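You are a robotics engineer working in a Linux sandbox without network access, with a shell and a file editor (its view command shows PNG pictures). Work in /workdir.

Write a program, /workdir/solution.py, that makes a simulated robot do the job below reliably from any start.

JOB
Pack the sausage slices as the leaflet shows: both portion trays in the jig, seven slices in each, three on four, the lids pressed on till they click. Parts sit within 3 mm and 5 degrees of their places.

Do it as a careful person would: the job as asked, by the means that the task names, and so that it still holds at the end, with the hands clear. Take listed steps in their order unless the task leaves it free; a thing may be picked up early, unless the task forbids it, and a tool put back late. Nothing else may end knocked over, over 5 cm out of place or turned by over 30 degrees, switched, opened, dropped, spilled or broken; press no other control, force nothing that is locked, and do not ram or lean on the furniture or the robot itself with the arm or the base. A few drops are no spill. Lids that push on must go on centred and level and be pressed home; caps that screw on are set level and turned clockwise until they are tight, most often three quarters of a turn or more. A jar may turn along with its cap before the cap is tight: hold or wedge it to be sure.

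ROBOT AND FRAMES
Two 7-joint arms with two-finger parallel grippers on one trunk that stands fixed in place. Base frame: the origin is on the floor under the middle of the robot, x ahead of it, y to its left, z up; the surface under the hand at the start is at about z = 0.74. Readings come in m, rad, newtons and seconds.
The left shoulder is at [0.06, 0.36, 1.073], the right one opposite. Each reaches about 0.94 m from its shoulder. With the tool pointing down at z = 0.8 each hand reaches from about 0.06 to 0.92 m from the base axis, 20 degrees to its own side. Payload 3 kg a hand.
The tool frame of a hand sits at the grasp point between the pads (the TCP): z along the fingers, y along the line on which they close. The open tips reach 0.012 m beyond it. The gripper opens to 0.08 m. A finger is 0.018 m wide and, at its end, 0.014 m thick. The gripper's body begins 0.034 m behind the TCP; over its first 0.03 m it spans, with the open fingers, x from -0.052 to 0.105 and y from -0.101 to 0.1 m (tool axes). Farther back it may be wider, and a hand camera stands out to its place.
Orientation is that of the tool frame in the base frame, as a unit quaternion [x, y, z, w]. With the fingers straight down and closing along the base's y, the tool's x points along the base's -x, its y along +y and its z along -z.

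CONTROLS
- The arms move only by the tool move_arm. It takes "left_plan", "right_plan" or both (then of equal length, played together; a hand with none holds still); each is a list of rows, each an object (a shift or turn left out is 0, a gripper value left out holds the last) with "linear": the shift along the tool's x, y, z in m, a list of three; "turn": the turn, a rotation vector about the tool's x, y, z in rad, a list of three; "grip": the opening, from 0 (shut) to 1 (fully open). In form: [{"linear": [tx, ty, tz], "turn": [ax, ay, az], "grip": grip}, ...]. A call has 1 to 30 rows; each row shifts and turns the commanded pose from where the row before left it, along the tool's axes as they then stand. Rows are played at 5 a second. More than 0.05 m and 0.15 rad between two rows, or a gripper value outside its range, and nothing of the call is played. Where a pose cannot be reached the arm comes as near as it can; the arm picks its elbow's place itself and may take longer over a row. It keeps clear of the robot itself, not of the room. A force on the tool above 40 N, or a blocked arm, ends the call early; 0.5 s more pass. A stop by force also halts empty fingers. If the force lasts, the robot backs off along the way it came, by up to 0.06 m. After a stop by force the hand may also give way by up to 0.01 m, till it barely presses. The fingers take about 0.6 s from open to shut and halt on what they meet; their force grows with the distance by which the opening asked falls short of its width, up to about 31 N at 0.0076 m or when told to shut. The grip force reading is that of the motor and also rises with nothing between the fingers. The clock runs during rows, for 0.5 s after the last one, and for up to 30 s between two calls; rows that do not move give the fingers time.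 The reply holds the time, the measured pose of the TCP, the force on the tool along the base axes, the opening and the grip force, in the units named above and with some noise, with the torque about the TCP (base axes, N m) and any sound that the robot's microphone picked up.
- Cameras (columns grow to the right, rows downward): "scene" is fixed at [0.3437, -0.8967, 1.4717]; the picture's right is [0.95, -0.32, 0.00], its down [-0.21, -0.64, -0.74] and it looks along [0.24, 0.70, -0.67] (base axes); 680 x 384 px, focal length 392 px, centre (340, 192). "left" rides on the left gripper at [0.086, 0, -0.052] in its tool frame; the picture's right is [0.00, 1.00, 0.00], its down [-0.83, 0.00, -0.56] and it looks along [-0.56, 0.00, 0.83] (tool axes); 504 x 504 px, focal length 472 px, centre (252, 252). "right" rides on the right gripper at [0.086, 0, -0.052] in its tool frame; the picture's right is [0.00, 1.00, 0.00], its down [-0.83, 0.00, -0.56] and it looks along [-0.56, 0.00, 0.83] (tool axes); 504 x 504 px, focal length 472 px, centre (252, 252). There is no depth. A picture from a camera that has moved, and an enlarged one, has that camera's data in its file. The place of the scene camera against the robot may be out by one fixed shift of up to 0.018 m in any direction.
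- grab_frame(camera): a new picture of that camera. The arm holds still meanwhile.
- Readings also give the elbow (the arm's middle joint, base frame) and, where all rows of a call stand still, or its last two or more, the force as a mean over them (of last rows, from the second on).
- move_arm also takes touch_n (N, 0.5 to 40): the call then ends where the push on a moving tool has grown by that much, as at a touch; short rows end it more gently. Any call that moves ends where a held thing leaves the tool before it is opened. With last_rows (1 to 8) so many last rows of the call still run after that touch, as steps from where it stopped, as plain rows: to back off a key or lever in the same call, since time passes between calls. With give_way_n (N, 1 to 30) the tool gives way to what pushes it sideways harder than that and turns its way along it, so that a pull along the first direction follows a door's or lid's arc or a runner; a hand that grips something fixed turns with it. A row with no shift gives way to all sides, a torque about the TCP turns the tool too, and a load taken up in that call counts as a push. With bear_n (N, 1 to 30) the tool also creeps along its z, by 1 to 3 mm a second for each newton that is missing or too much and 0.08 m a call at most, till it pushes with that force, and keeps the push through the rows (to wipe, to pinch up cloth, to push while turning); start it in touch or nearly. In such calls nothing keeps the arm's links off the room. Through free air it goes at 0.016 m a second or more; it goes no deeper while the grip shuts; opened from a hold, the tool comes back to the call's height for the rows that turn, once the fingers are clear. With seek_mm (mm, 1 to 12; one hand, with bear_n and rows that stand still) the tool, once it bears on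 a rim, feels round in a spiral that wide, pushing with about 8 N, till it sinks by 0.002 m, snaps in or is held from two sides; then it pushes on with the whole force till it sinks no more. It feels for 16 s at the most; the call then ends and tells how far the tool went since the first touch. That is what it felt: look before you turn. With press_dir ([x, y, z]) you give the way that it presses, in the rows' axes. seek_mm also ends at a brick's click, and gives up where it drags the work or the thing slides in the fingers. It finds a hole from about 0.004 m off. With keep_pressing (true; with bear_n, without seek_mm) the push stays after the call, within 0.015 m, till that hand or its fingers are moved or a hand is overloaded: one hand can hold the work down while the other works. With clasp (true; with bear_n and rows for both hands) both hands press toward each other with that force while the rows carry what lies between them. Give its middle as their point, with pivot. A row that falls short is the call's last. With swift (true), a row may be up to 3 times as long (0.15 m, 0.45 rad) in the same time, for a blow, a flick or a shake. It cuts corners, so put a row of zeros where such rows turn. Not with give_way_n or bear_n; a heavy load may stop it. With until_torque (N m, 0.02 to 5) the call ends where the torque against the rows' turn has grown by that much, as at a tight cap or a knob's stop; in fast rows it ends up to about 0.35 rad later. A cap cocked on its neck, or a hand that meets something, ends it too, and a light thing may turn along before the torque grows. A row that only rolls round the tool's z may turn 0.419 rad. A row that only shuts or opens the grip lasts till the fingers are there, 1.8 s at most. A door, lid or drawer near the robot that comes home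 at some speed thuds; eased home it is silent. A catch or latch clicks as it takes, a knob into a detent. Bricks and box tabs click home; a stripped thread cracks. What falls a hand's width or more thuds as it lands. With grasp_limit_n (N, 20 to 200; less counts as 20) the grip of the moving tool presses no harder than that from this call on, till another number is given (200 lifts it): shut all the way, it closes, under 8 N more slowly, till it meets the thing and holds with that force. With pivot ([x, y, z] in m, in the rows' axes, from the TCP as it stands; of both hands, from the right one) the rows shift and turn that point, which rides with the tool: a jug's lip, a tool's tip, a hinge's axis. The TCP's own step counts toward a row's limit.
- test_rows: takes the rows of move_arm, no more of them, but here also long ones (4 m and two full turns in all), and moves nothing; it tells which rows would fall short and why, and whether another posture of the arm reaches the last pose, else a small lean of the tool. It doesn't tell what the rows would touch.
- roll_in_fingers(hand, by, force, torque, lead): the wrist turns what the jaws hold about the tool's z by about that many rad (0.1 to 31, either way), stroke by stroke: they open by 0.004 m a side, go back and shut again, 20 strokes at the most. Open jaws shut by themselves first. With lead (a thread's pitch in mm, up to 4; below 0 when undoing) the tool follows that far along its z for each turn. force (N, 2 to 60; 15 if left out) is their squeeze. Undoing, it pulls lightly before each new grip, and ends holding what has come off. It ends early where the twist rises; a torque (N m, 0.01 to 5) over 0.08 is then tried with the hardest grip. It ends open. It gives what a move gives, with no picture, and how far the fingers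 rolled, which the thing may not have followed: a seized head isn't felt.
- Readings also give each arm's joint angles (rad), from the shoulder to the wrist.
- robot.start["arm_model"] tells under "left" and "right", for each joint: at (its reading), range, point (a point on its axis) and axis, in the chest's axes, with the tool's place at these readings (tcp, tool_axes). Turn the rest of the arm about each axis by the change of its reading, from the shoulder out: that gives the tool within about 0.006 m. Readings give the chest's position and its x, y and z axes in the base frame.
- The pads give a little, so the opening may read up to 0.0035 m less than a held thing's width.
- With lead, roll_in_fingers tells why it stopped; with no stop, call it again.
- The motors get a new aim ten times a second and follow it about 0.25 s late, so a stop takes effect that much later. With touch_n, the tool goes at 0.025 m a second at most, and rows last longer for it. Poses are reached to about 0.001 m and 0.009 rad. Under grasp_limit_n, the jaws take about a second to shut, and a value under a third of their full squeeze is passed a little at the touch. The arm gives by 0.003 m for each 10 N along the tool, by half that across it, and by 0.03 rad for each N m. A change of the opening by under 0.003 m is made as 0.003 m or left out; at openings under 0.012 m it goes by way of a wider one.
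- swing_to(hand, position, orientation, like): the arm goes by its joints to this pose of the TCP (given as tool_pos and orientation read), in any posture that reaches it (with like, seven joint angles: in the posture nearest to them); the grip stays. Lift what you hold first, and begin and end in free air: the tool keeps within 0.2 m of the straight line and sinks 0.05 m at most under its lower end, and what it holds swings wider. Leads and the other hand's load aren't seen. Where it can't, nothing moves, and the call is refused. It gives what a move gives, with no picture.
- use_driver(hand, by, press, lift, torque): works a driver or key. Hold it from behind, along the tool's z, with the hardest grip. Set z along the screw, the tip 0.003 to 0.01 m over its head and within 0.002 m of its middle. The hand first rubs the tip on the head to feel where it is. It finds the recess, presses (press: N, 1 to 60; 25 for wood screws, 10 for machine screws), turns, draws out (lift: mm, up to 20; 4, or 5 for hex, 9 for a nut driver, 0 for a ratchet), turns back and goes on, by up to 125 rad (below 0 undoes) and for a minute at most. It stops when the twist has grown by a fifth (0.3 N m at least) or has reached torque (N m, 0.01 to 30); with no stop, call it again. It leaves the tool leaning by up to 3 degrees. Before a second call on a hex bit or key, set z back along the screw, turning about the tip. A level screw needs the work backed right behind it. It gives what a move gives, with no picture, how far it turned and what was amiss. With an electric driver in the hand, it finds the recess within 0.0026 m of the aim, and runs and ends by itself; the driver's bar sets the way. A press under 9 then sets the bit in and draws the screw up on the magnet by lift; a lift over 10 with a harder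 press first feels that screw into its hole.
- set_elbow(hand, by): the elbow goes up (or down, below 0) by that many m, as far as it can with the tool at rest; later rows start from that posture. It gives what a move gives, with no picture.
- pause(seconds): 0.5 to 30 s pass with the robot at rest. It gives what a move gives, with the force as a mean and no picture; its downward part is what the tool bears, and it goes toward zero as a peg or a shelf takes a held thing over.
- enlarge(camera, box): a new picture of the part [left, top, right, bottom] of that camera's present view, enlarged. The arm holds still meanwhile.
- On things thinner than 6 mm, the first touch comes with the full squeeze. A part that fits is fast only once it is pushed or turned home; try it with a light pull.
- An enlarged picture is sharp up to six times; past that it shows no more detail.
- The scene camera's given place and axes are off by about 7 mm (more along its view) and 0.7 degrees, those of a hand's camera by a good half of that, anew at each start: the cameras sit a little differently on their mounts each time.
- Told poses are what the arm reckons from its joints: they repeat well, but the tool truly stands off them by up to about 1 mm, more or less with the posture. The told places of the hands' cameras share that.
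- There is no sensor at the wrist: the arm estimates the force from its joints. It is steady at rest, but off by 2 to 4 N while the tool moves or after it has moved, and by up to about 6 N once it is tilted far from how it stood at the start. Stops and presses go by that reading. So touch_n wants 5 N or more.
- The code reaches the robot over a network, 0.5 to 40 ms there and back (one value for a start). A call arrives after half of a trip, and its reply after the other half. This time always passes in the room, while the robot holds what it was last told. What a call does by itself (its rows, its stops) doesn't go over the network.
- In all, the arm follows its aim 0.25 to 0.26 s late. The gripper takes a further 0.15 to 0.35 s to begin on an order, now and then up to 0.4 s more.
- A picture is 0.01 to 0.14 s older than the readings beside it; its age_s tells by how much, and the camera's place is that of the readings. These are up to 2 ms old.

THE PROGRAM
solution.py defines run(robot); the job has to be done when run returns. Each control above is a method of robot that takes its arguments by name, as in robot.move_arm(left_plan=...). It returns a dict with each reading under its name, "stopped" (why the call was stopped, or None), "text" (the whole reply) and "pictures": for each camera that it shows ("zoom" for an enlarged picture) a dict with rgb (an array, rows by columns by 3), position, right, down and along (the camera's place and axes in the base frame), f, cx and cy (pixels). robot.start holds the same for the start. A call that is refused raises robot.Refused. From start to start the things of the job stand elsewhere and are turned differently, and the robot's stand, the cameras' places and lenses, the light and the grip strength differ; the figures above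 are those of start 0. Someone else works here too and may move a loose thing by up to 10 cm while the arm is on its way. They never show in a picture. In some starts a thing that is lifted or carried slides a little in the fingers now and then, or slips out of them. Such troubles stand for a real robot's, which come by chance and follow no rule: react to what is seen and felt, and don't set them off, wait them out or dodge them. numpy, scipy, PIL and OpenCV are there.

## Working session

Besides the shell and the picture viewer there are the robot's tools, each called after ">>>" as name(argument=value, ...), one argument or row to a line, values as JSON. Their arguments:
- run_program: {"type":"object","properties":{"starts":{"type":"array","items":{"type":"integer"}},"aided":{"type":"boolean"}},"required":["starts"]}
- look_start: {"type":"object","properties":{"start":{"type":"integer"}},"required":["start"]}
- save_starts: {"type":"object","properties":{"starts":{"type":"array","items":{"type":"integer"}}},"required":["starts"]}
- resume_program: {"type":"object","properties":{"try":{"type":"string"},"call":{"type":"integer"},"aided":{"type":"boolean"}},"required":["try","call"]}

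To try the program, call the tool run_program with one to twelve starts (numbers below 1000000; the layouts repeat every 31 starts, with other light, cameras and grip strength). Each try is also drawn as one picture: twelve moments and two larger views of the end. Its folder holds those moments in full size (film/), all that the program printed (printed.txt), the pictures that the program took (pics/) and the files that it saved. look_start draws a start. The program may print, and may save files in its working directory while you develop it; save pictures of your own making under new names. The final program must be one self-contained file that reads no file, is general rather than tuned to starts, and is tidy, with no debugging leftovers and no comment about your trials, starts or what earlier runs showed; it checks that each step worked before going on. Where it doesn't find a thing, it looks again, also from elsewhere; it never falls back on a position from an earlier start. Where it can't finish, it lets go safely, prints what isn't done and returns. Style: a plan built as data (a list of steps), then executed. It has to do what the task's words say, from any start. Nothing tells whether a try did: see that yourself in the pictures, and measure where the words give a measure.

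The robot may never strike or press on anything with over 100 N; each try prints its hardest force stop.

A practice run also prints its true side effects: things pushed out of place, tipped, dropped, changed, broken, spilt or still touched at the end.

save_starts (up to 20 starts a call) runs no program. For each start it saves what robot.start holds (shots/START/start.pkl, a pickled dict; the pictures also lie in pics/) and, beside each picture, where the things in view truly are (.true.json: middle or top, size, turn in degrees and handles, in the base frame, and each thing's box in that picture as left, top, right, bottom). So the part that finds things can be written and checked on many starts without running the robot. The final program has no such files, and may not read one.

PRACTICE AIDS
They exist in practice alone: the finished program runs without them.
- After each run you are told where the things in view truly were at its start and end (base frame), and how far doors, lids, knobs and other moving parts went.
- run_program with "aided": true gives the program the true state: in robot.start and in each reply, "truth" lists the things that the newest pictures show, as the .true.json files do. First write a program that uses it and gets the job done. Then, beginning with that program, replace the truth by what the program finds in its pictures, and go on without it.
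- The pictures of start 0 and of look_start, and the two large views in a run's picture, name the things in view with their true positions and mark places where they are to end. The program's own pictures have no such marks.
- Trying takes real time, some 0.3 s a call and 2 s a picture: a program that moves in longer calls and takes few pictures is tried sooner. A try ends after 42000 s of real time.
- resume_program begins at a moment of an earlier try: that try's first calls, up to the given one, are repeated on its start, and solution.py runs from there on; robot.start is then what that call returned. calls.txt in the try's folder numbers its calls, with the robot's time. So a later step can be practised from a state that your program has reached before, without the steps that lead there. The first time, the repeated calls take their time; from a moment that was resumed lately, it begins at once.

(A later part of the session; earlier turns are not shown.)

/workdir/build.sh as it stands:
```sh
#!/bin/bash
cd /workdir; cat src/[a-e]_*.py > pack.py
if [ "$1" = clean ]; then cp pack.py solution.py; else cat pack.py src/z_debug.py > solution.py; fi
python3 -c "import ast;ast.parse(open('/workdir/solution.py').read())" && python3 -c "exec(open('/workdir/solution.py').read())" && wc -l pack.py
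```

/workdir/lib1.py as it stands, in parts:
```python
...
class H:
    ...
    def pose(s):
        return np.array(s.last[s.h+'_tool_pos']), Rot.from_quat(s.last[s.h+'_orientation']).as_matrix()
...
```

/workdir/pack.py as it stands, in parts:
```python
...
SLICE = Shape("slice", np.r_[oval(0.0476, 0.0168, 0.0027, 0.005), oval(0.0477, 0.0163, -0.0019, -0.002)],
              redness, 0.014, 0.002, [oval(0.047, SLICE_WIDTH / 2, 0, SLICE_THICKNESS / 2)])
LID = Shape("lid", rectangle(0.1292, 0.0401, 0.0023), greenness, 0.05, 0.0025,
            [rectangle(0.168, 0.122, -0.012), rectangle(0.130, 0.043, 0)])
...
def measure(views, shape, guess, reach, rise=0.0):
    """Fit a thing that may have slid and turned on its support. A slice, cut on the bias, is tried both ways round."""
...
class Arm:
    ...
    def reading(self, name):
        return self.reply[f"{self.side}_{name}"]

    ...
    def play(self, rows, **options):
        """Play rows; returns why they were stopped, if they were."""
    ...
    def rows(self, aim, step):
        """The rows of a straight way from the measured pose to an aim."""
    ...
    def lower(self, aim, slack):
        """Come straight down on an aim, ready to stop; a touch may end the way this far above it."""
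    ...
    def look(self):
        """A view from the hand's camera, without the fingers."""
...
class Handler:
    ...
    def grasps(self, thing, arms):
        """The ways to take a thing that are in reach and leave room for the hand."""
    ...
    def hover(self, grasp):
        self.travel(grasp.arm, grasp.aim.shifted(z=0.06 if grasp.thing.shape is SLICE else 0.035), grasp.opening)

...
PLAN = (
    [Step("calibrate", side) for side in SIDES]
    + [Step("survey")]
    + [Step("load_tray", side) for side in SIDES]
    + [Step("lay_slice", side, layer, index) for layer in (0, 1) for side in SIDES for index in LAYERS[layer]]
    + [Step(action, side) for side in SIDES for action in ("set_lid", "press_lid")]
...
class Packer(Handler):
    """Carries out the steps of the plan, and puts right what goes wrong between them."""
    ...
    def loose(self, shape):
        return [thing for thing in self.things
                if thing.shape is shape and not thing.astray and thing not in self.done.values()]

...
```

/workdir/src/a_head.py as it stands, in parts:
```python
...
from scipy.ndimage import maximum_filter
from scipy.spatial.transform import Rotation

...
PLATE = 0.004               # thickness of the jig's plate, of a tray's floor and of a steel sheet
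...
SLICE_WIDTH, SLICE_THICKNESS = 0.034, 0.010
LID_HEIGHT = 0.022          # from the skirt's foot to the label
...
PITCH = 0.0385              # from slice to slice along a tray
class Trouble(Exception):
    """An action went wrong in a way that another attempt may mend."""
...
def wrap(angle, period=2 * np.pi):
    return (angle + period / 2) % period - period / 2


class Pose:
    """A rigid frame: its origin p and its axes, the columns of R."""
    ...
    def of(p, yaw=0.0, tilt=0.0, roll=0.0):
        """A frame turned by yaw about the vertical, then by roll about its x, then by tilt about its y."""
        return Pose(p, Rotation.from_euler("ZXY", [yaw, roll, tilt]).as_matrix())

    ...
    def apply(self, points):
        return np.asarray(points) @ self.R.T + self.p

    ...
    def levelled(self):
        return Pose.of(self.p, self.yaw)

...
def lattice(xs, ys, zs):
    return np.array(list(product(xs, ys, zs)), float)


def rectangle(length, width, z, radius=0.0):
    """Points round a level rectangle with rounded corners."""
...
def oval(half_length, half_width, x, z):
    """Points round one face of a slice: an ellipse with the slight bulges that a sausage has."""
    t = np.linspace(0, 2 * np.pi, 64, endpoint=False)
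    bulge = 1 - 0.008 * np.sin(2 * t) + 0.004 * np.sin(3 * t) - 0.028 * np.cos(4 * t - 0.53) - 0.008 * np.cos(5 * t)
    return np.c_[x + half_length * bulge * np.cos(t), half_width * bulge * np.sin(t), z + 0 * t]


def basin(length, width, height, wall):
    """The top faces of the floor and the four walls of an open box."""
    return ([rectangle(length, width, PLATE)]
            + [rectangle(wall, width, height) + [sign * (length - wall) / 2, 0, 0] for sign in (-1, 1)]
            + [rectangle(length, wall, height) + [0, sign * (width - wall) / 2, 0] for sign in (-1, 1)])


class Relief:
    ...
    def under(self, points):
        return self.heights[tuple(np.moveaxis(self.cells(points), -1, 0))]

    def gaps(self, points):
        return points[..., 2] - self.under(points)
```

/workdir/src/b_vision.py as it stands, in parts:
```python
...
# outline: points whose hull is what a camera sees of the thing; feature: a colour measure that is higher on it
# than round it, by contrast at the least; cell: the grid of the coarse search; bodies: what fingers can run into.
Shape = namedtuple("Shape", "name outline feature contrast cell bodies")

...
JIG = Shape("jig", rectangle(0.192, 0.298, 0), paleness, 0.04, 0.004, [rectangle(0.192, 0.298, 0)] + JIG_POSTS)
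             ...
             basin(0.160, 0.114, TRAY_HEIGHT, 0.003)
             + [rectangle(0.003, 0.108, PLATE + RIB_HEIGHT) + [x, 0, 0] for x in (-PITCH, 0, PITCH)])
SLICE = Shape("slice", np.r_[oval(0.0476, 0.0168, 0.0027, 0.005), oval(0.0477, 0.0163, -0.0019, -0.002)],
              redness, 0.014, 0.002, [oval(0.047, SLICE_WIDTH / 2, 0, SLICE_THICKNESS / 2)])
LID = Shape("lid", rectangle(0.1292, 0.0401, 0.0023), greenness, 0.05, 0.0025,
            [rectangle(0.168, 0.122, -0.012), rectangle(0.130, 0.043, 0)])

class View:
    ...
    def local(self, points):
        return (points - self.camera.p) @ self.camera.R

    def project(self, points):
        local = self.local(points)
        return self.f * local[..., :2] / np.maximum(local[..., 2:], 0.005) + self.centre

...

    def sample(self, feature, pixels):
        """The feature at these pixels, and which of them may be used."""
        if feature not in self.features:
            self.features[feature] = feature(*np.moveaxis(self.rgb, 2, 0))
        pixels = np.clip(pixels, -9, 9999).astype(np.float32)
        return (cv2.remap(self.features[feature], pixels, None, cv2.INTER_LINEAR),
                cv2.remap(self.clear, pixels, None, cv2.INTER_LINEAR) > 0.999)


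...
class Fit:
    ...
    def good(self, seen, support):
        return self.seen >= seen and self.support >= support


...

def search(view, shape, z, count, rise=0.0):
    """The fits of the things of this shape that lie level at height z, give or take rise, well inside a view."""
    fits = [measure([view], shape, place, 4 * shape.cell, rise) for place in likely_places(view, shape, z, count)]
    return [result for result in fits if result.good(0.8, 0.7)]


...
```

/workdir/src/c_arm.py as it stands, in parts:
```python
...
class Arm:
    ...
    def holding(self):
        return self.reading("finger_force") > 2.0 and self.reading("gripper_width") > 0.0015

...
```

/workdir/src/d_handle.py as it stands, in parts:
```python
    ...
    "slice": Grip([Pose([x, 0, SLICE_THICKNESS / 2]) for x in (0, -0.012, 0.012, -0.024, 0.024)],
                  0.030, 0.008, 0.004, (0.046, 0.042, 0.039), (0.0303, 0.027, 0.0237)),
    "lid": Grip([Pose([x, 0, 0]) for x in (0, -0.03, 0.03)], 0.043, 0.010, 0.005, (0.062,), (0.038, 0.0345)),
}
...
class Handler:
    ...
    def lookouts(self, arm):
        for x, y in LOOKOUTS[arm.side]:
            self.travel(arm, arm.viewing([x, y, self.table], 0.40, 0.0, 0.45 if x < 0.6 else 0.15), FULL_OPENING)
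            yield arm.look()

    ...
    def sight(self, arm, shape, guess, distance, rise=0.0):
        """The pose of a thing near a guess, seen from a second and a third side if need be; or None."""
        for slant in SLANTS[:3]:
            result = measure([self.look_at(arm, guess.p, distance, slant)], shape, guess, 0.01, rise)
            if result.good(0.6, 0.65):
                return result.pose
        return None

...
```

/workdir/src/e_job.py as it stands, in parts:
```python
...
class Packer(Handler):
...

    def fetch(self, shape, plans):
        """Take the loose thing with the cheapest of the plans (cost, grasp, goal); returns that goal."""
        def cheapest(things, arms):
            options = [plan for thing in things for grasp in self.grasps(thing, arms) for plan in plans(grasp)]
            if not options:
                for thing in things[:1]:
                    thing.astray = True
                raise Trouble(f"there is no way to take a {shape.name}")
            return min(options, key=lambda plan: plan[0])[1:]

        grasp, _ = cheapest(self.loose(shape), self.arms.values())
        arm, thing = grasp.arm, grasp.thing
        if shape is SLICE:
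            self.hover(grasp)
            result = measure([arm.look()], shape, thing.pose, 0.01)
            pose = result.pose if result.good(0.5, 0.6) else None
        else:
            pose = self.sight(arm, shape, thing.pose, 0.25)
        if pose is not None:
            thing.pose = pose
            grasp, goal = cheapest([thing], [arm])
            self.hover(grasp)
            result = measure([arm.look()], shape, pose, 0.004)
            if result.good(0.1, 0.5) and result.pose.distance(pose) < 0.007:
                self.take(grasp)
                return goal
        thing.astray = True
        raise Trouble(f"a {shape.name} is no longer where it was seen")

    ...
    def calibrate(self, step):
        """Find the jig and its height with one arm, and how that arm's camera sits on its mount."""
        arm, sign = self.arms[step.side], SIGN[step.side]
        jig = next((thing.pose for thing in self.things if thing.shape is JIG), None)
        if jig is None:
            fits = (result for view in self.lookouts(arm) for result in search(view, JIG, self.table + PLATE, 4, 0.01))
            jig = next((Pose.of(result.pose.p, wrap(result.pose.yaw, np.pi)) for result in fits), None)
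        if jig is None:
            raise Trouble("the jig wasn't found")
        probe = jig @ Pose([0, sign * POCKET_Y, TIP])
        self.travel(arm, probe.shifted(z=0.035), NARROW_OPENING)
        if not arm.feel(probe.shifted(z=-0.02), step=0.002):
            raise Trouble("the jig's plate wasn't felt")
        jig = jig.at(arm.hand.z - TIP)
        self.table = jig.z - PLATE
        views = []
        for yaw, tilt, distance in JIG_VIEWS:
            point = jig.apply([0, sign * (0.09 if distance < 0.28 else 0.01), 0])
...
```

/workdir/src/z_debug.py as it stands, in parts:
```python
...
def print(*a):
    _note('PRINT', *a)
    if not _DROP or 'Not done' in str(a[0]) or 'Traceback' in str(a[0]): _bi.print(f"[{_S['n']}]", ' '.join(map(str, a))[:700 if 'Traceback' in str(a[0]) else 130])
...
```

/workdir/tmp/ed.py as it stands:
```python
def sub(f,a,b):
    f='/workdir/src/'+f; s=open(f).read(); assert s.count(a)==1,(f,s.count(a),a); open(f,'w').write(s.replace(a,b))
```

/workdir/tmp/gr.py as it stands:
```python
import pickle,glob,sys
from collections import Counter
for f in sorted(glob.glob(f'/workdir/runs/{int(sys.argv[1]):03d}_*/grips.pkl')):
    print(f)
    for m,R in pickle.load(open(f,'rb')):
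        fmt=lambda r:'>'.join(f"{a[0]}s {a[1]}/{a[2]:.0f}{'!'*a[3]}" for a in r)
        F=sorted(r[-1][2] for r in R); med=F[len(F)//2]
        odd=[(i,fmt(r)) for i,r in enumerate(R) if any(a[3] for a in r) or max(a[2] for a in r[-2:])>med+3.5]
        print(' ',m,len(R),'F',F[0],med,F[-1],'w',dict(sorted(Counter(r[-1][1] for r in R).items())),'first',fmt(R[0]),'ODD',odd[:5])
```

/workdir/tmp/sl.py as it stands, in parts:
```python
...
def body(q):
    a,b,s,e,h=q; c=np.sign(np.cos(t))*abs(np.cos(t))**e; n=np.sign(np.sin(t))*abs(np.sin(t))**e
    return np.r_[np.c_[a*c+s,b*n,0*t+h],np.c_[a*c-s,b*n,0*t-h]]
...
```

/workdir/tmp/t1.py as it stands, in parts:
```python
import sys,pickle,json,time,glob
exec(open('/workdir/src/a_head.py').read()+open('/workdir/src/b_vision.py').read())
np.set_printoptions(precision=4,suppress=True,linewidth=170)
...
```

```bash
cd /workdir && ./build.sh && python3 tmp/gr.py 16
```

```text
1190 pack.py
/workdir/runs/016_start2/grips.pkl
  (30.3, 'move', 200) 5 F 0.4 5.8 7.8 w {30.1: 1, 31.2: 1, 31.7: 3} first 0.9s 31.7/6>0.7s 31.7/5>0.7s 31.7/6 ODD [(4, '2.0s 29.9/0!>0.7s 30.1/0>0.7s 30.1/0')]
  (31.9, 'only', 200) 40 F 0.0 0.1 0.2 w {31.5: 40} first 2.0s 31.5/0>0.7s 31.5/0 ODD []
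  (28.8, 'move', 200) 40 F 9.3 10.0 10.3 w {30.8: 6, 31.0: 34} first 0.9s 31.0/9>0.7s 31.0/9>0.7s 31.0/9 ODD []
  (31.1, 'only', 200) 40 F 3.1 3.6 4.3 w {31.9: 1, 32.1: 39} first 1.1s 31.9/4>0.7s 31.9/4 ODD []
  (31.9, 'only', 20) 1 F 0.2 0.2 0.2 w {32.3: 1} first 1.5s 27.7/20!>0.7s 32.3/0 ODD [(0, '1.5s 27.7/20!>0.7s 32.3/0')]
  (30.3, 'only', 200) 23 F 0.3 5.5 7.2 w {30.6: 1, 31.5: 11, 31.7: 1, 31.9: 10} first 1.1s 31.9/5>0.7s 31.9/5 ODD [(18, '0.9s 31.0/12>1.2s 31.5/6'), (22, '0.9s 31.0/13>1.0s 30.6/0!')]
  (30.3, 'move', 200) 4 F 0.1 5.8 6.3 w {29.9: 1, 31.7: 2, 31.9: 1} first 0.9s 31.9/5>0.7s 31.9/5>0.7s 31.9/5 ODD [(3, '1.1s 31.2/13>1.1s 26.6/21!>0.7s 29.9/0')]
  (31.9, 'only', 200) 40 F 0.0 0.1 2.8 w {32.3: 39, 32.6: 1} first 1.1s 32.6/2>0.7s 32.6/2 ODD []
  (28.8, 'move', 200) 40 F 9.0 9.8 10.5 w {31.0: 40} first 1.3s 31.0/10>0.7s 31.0/10>0.7s 31.0/10 ODD []
  (31.1, 'only', 200) 40 F 2.7 3.6 4.1 w {31.9: 15, 32.1: 25} first 1.1s 32.1/4>0.7s 32.1/3 ODD []
  (31.9, 'only', 20) 1 F 0.1 0.1 0.1 w {32.1: 1} first 1.5s 27.3/19!>0.7s 32.1/0 ODD [(0, '1.5s 27.3/19!>0.7s 32.1/0')]
  (30.3, 'only', 200) 5 F 0.5 5.5 6.5 w {30.4: 1, 31.5: 1, 31.7: 2, 31.9: 1} first 1.1s 31.7/5>0.7s 31.7/6 ODD [(4, '1.1s 30.8/13>0.9s 30.4/0!')]
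/workdir/runs/016_start3/grips.pkl
  (30.3, 'move', 200) 40 F 4.2 6.3 7.4 w {31.3: 10, 31.6: 20, 31.9: 10} first 1.1s 31.6/5>0.8s 31.6/6>0.7s 31.6/6 ODD []
  (31.9, 'only', 200) 3 F 1.9 2.9 21.3 w {29.5: 1, 32.5: 2} first 0.9s 32.5/2>0.7s 32.5/2 ODD [(2, '1.2s 29.5/21!>0.7s 29.5/21')]
  (28.8, 'move', 200) 40 F 9.2 10.1 11.6 w {31.0: 40} first 0.9s 31.0/10>0.8s 31.0/11>0.7s 31.0/10 ODD []
  (31.1, 'only', 200) 3 F 0.0 3.4 3.8 w {30.7: 1, 32.2: 2} first 1.2s 32.2/4>0.7s 32.2/4 ODD [(2, '1.1s 31.3/10>0.7s 30.7/0!')]
  (31.9, 'only', 20) 1 F 0.1 0.1 0.1 w {31.9: 1} first 1.3s 28.8/18!>1.2s 31.9/0 ODD [(0, '1.3s 28.8/18!>1.2s 31.9/0')]
  (30.3, 'only', 200) 40 F 5.6 6.4 7.6 w {31.3: 3, 31.6: 36, 31.9: 1} first 1.0s 31.9/6>0.7s 31.9/6 ODD [(20, '1.1s 31.3/11>0.8s 31.6/6'), (23, '1.0s 31.3/11>1.2s 31.6/6'), (28, '1.0s 31.3/11>1.2s 31.6/6')]
  (30.3, 'move', 200) 40 F 4.2 6.3 7.7 w {31.3: 6, 31.6: 26, 31.9: 8} first 1.2s 31.6/6>0.7s 31.6/6>0.7s 31.6/6 ODD []
  (31.9, 'only', 200) 40 F 2.1 3.1 3.7 w {32.5: 40} first 1.2s 32.5/3>0.7s 32.5/2 ODD []
  (28.8, 'move', 200) 40 F 9.3 10.5 11.7 w {31.0: 40} first 0.9s 31.0/10>0.7s 31.0/11>0.8s 31.0/10 ODD []
  (31.1, 'only', 200) 3 F 3.8 4.4 22.1 w {29.5: 1, 32.2: 2} first 0.9s 32.2/4>0.7s 32.2/4 ODD [(2, '0.9s 31.9/5>0.6s 29.5/22!')]
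  (31.9, 'only', 20) 7 F 0.1 2.5 3.0 w {32.2: 1, 32.5: 6} first 1.1s 32.5/2>0.7s 32.5/2 ODD [(6, '1.2s 28.5/17!>0.7s 32.2/0')]
  (30.3, 'only', 200) 40 F 4.3 6.4 7.6 w {31.3: 6, 31.6: 30, 31.9: 4} first 1.0s 31.9/4>0.7s 31.9/5 ODD [(22, '0.9s 31.3/10>1.3s 31.6/7'), (39, '1.0s 31.3/11>1.2s 31.6/6')]
```

```bash
cd /workdir && cat pack.py > solution.py && cat >> solution.py <<'E'

import pickle
def run(robot):
    P = Packer(robot)
    for step in PLAN[:3]: getattr(P, step.action)(step)
    out = []
    S = sorted(P.loose(SLICE), key=lambda t: t.pose.p[1])[1:]
    MODES = [(29.5, 'only', 200), (28.8, 'only', 200), (28.8, 'only', 20), (28.0, 'only', 200), (28.0, 'only', 20), (27.0, 'only', 200)]
    jobs = [(t, MODES[k % 6]) for k, t in enumerate(S[:12])] + list(zip(P.loose(LID), [(38, 'lid', 20), (35, 'lid', 20)]))
    for thing, (w, style, lim) in jobs:
        g = min(P.grasps(thing, P.arms.values()), key=lambda g: g.cost); arm = g.arm; P.hover(g)
        thing.pose = measure([arm.look()], thing.shape, thing.pose, 0.01).pose
        g = min(P.grasps(thing, [arm]), key=lambda g: g.cost); arm.lower(g.aim, 0.002)
        R = []; out.append(((w, style, lim), R))
        def go(rows):
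            t = arm.reply['time_s']; s = arm.play(rows, grasp_limit_n=lim) if rows[0] else arm.play(rows)
            return (round(arm.reply['time_s'] - t, 1), round(arm.reading('gripper_width') * 1000, 1), arm.reading('finger_force'), bool(s))
        for i in range(40):
            R.append([go([{'grip': w / 80}]), go([{}])])
            go([{'grip': (62 if style == 'lid' else 46 if i % 2 else 39) / 80}])
            if any(r[3] for r in R[-1]): break
        pickle.dump(out, open('grips.pkl', 'wb'))
E
```

```text
(no output)
```

>>> run_program(
  starts=[2,34],
  aided=true,
)

```text
start 2: the program ran to its end; ended at 1940 s after 1735 calls; force stops 0; side effects: none; picture: runs/017_start2/film.png
truly, at the start (base frame, m): portion tray middle [0.601, 0.135, 0.756], turned -97.0 degrees; frozen sausage slice middle [0.814, 0.293, 0.749], turned -1.0 degrees; frozen sausage slice middle [0.809, 0.232, 0.749], turned 177.0 degrees; frozen sausage slice middle [0.818, 0.171, 0.749], turned 4.0 degrees; frozen sausage slice middle [0.818, 0.11, 0.749], turned -177.0 degrees; frozen sausage slice middle [0.817, 0.049, 0.749], turned 4.0 degrees; frozen sausage slice middle [0.822, -0.012, 0.749], turned 177.0 degrees; frozen sausage slice middle [0.822, -0.073, 0.749], turned -3.0 degrees; portion tray middle [0.639, -0.364, 0.756], turned -88.0 degrees; frozen sausage slice middle [0.827, -0.186, 0.749], turned 2.0 degrees; frozen sausage slice middle [0.821, -0.247, 0.749], turned -178.0 degrees; frozen sausage slice middle [0.82, -0.308, 0.749], turned -3.0 degrees; frozen sausage slice middle [0.825, -0.369, 0.749], turned 177.0 degrees; frozen sausage slice middle [0.818, -0.43, 0.749], turned -6.0 degrees; frozen sausage slice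 middle [0.82, -0.491, 0.749], turned 178.0 degrees; tray lid middle [0.574, 0.346, 0.751], turned 28.0 degrees
truly, at the end (base frame, m): portion tray middle [0.601, 0.135, 0.756], turned -97.0 degrees; frozen sausage slice middle [0.814, 0.293, 0.749], turned -1.0 degrees; frozen sausage slice middle [0.809, 0.233, 0.749], turned 177.0 degrees; frozen sausage slice middle [0.817, 0.171, 0.749], turned 4.0 degrees; frozen sausage slice middle [0.818, 0.11, 0.749], turned -177.0 degrees; frozen sausage slice middle [0.816, 0.049, 0.749], turned 4.0 degrees; frozen sausage slice middle [0.823, -0.012, 0.749], turned 177.0 degrees; frozen sausage slice middle [0.822, -0.074, 0.749], turned -3.0 degrees; portion tray middle [0.639, -0.364, 0.756], turned -88.0 degrees; frozen sausage slice middle [0.826, -0.185, 0.749], turned 2.0 degrees; frozen sausage slice middle [0.822, -0.247, 0.749], turned -178.0 degrees; frozen sausage slice middle [0.82, -0.308, 0.749], turned -3.0 degrees; frozen sausage slice middle [0.825, -0.369, 0.749], turned 177.0 degrees; frozen sausage slice middle [0.818, -0.429, 0.749], turned -5.0 degrees; frozen sausage slice middle [0.82, -0.491, 0.749], turned 179.0 degrees; frozen sausage slice middle [0.811, -0.552, 0.749], turned 0.0 degrees

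start 34: the program ran to its end; ended at 2145 s after 1842 calls; force stops 0; side effects: none; picture: runs/017_start34/film.png
truly, at the start (base frame, m): portion tray middle [0.505, 0.132, 0.756], turned -96.0 degrees; frozen sausage slice middle [0.775, 0.304, 0.749], turned -3.0 degrees; frozen sausage slice middle [0.768, 0.244, 0.749], turned 175.0 degrees; frozen sausage slice middle [0.775, 0.182, 0.749], turned 2.0 degrees; frozen sausage slice middle [0.773, 0.122, 0.749], turned -179.0 degrees; frozen sausage slice middle [0.77, 0.06, 0.749], turned 3.0 degrees; frozen sausage slice middle [0.774, -0.001, 0.749], turned 175.0 degrees; frozen sausage slice middle [0.772, -0.062, 0.749], turned -5.0 degrees; portion tray middle [0.542, -0.369, 0.756], turned -87.0 degrees; frozen sausage slice middle [0.763, -0.203, 0.749], turned 6.0 degrees; frozen sausage slice middle [0.762, -0.264, 0.749], turned -174.0 degrees; frozen sausage slice middle [0.765, -0.325, 0.749], turned 1.0 degrees; frozen sausage slice middle [0.774, -0.386, 0.749], turned -179.0 degrees; frozen sausage slice middle [0.772, -0.447, 0.749], turned -2.0 degrees; frozen sausage slice middle [0.777, -0.508, 0.749], turned -178.0 degrees; frozen sausage slice middle [0.773, -0.569, 0.749], turned 4.0 degrees
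truly, at the end (base frame, m): portion tray middle [0.505, 0.132, 0.756], turned -96.0 degrees; frozen sausage slice middle [0.775, 0.304, 0.749], turned -3.0 degrees; frozen sausage slice middle [0.769, 0.244, 0.749], turned 175.0 degrees; frozen sausage slice middle [0.774, 0.183, 0.749], turned 2.0 degrees; frozen sausage slice middle [0.774, 0.122, 0.749], turned -179.0 degrees; frozen sausage slice middle [0.769, 0.061, 0.749], turned 3.0 degrees; frozen sausage slice middle [0.774, -0.001, 0.749], turned 175.0 degrees; frozen sausage slice middle [0.772, -0.061, 0.749], turned -5.0 degrees; portion tray middle [0.542, -0.369, 0.756], turned -87.0 degrees; frozen sausage slice middle [0.762, -0.203, 0.749], turned 6.0 degrees; frozen sausage slice middle [0.762, -0.264, 0.749], turned -174.0 degrees; frozen sausage slice middle [0.764, -0.326, 0.749], turned 1.0 degrees; frozen sausage slice middle [0.774, -0.385, 0.749], turned -179.0 degrees; frozen sausage slice middle [0.77, -0.446, 0.749], turned -2.0 degrees; frozen sausage slice middle [0.778, -0.507, 0.749], turned -178.0 degrees; frozen sausage slice middle [0.773, -0.569, 0.749], turned 4.0 degrees
```

```bash
cd /workdir && ./build.sh && python3 tmp/gr.py 17 | sed 's/first.*ODD/ODD/'
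```

```text
1190 pack.py
/workdir/runs/017_start2/grips.pkl
  (29.5, 'only', 200) 40 F 6.5 7.2 8.8 w {31.0: 1, 31.2: 39} ODD []
  (28.8, 'only', 200) 40 F 9.0 9.8 10.4 w {31.0: 40} ODD []
  (28.8, 'only', 20) 40 F 9.3 10.3 11.7 w {30.8: 33, 31.0: 7} ODD []
  (28.0, 'only', 200) 40 F 13.1 13.6 14.3 w {30.6: 40} ODD []
  (28.0, 'only', 20) 40 F 12.2 13.4 14.1 w {30.6: 39, 30.8: 1} ODD []
  (27.0, 'only', 200) 40 F 13.1 13.7 15.9 w {29.7: 1, 29.9: 39} ODD []
  (29.5, 'only', 200) 40 F 6.3 7.3 9.8 w {31.0: 1, 31.2: 2, 31.5: 37} ODD []
  (28.8, 'only', 200) 40 F 8.6 9.8 10.4 w {30.8: 39, 31.0: 1} ODD []
  (28.8, 'only', 20) 40 F 9.1 10.3 12.1 w {30.8: 20, 31.0: 20} ODD []
  (28.0, 'only', 200) 40 F 13.0 13.6 14.1 w {30.6: 40} ODD []
  (28.0, 'only', 20) 40 F 11.6 13.3 14.3 w {30.6: 35, 30.8: 5} ODD []
  (27.0, 'only', 200) 40 F 13.2 13.6 16.8 w {29.9: 3, 30.1: 37} ODD []
  (38, 'lid', 20) 6 F 4.8 7.2 7.6 w {38.9: 2, 39.2: 3, 39.6: 1} ODD [(1, '1.9s 39.4/12>1.2s 38.9/8'), (4, '1.7s 39.8/11>1.3s 39.6/6'), (5, '1.7s 39.8/11>1.4s 38.9/5!')]
  (35, 'lid', 20) 40 F 12.6 13.6 14.4 w {37.6: 26, 37.8: 14} ODD [(0, '1.7s 39.2/18>0.7s 37.8/13'), (1, '1.7s 39.2/18>0.7s 37.8/13'), (4, '1.8s 39.2/17>0.7s 37.8/13'), (7, '1.7s 38.9/18>0.7s 37.6/13'), (9, '1.7s 38.9/17>0.7s 37.8/13')]
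/workdir/runs/017_start34/grips.pkl
  (29.5, 'only', 200) 40 F 8.1 9.7 11.0 w {31.2: 20, 31.5: 20} ODD []
  (28.8, 'only', 200) 40 F 10.0 11.3 12.8 w {30.8: 21, 31.2: 19} ODD []
  (28.8, 'only', 20) 40 F 10.8 11.6 13.2 w {30.8: 22, 31.2: 18} ODD []
  (28.0, 'only', 200) 40 F 11.6 14.3 15.2 w {30.8: 40} ODD []
  (28.0, 'only', 20) 40 F 11.6 12.5 14.7 w {30.4: 11, 30.8: 29} ODD []
  (27.0, 'only', 200) 40 F 14.2 14.9 17.2 w {30.0: 40} ODD []
  (29.5, 'only', 200) 40 F 8.0 8.8 11.2 w {31.2: 9, 31.5: 31} ODD []
  (28.8, 'only', 200) 40 F 10.2 11.3 12.9 w {30.8: 38, 31.2: 2} ODD []
  (28.8, 'only', 20) 40 F 10.3 11.2 12.1 w {30.8: 35, 31.2: 5} ODD []
  (28.0, 'only', 200) 40 F 11.8 12.6 15.3 w {30.4: 14, 30.8: 26} ODD []
  (28.0, 'only', 20) 40 F 9.9 11.6 13.9 w {30.0: 19, 30.4: 21} ODD []
  (27.0, 'only', 200) 40 F 14.1 15.3 18.0 w {30.0: 39, 30.4: 1} ODD []
  (38, 'lid', 20) 40 F 6.3 7.1 10.4 w {39.1: 38, 39.5: 2} ODD [(0, '1.6s 39.9/12>1.3s 39.1/7'), (5, '1.7s 39.5/11>1.3s 39.1/6'), (6, '1.5s 39.5/11>1.3s 39.5/10'), (7, '1.5s 40.3/13>1.2s 39.1/7'), (8, '1.7s 39.9/11>1.8s 39.1/7')]
  (35, 'lid', 20) 40 F 13.3 16.6 19.1 w {37.6: 16, 38.0: 4, 38.4: 3, 38.8: 1, 39.1: 1, 39.5: 1, 39.9: 1, 40.3: 1, 40.7: 12} ODD []
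```

```bash
cd /workdir/tmp && python3 - <<'E'
from ed import sub
sub('d_handle.py','(0.046, 0.042, 0.039), (0.0303, 0.027, 0.0237))','(0.046, 0.042, 0.039), (0.028, 0.0245, 0.021))')
sub('d_handle.py','(0.062,), (0.038, 0.0345))','(0.062,), (0.035,))')
sub('c_arm.py','self.reading("finger_force") > 2.0','self.reading("finger_force") > 6.0')
sub('a_head.py','from scipy.spatial','from scipy.optimize import linprog\nfrom scipy.spatial')
sub('a_head.py','''        return points[..., 2] - self.under(points)
''','''        return points[..., 2] - self.under(points)

    def rest(self, pose, sole):
        """How a thing with this flat sole comes to lie where it is: with its middle as low as can be."""
        points = pose.apply(sole)
        plan = (points - pose.p) @ pose.levelled().R[:, :2]
        z, *slopes = linprog([1, 0, 0], -np.c_[np.ones(len(plan)), plan], -self.under(points), bounds=(None, None)).x
        return Pose.of([*pose.p[:2], z - sole[0, 2]], pose.yaw, -np.arctan(slopes[0]), np.arctan(slopes[1]))
''')
sub('a_head.py','''def basin(''','''def filled(outline):
    """Points all over the level figure with this outline."""
    low, high = outline.min(0), outline.max(0)
    points = lattice(np.arange(low[0], high[0], 0.0025), np.arange(low[1], high[1], 0.0025), [low[2]])
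    return points[Delaunay(outline[:, :2]).find_simplex(points[:, :2]) >= 0]


def basin(''')
sub('a_head.py','from scipy.spatial.transform','from scipy.spatial import Delaunay\nfrom scipy.spatial.transform')
sub('b_vision.py','''Shape = namedtuple("Shape", "name outline feature contrast cell bodies")''','''Shape = namedtuple("Shape", "name outline feature contrast cell bodies sole", defaults=(None,))''')
sub('b_vision.py','''cell: the grid of the coarse search; bodies: what fingers can run into.''','''cell: the grid of the coarse search; bodies: what fingers can run into;
# sole: the points on which it stands.''')
sub('b_vision.py','''for x in (-PITCH, 0, PITCH)])''','''for x in (-PITCH, 0, PITCH)],
             filled(rectangle(0.152, 0.106, 0)))''')
sub('b_vision.py','''[oval(0.047, SLICE_WIDTH / 2, 0, SLICE_THICKNESS / 2)])''','''[oval(0.047, SLICE_WIDTH / 2, 0, SLICE_THICKNESS / 2)],
              filled(oval(0.043, 0.013, -0.002, -SLICE_THICKNESS / 2)))''')
sub('b_vision.py','''rectangle(0.130, 0.043, 0)])''','''rectangle(0.130, 0.043, 0)],
            filled(rectangle(0.162, 0.116, -LID_HEIGHT)))''')
sub('b_vision.py','''    def sample(self''','''    def hide_edge(self, points, margin):
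        """Leave out a band along the outline of a convex body."""
        depth = self.local(points)[:, 2]
        if depth.min() > 0.02:
            outline = cv2.convexHull(np.rint(self.project(points)).astype(np.int32))
            cv2.polylines(self.clear, [outline], True, 0.0, int(2 * margin * self.f / depth.mean()) + 1)

    def sample(self''')
sub('b_vision.py','''def search(view, shape, z, count, rise=0.0):
    """The fits of the things of this shape that lie level at height z, give or take rise, well inside a view."""''','''def search(view, shape, z, count, rise=0.0, seen=0.8):
    """The fits of the things of this shape that lie level at height z, give or take rise, mostly inside a view."""''')
sub('b_vision.py','result.good(0.8, 0.7)','result.good(seen, 0.7)')
sub('e_job.py','''        jig = next((thing.pose for thing in self.things if thing.shape is JIG), None)
        if jig is None:
            fits = (result for view in self.lookouts(arm) for result in search(view, JIG, self.table + PLATE, 4, 0.01))
            jig = next((Pose.of(result.pose.p, wrap(result.pose.yaw, np.pi)) for result in fits), None)
        if jig is None:
            raise Trouble("the jig wasn't found")
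''','''        jig = self.things[0].pose if self.things else self.find_jig()
''')
sub('e_job.py','''    def fetch(self, shape, plans):''','''    def find_jig(self):
        for arm in self.arms.values():
            for view in self.lookouts(arm):
                for glimpse in search(view, JIG, self.table + PLATE, 4, 0.01, seen=0.5):
                    pose = self.sight(arm, JIG, glimpse.pose, 0.38, 0.01)
                    if pose is not None:
                        return Pose.of(pose.p, wrap(pose.yaw, np.pi))
        raise Trouble("the jig wasn't found")

    def fetch(self, shape, plans):''')
E
cd .. && ./build.sh && python3 - <<'E'
import json,glob,numpy as np
for s in range(20):
    for f in glob.glob(f'/workdir/shots/{s}/pics/*.true.json'):
        T=json.load(open(f)); T=T if isinstance(T,list) else T.get('things',[])
        J=[t for t in T if 'jig' in t['name']]
        if J: print(s,J[0].get('centre',J[0].get('middle')),J[0].get('yaw'),end=' | '); break
E
```

```text
1221 pack.py
```

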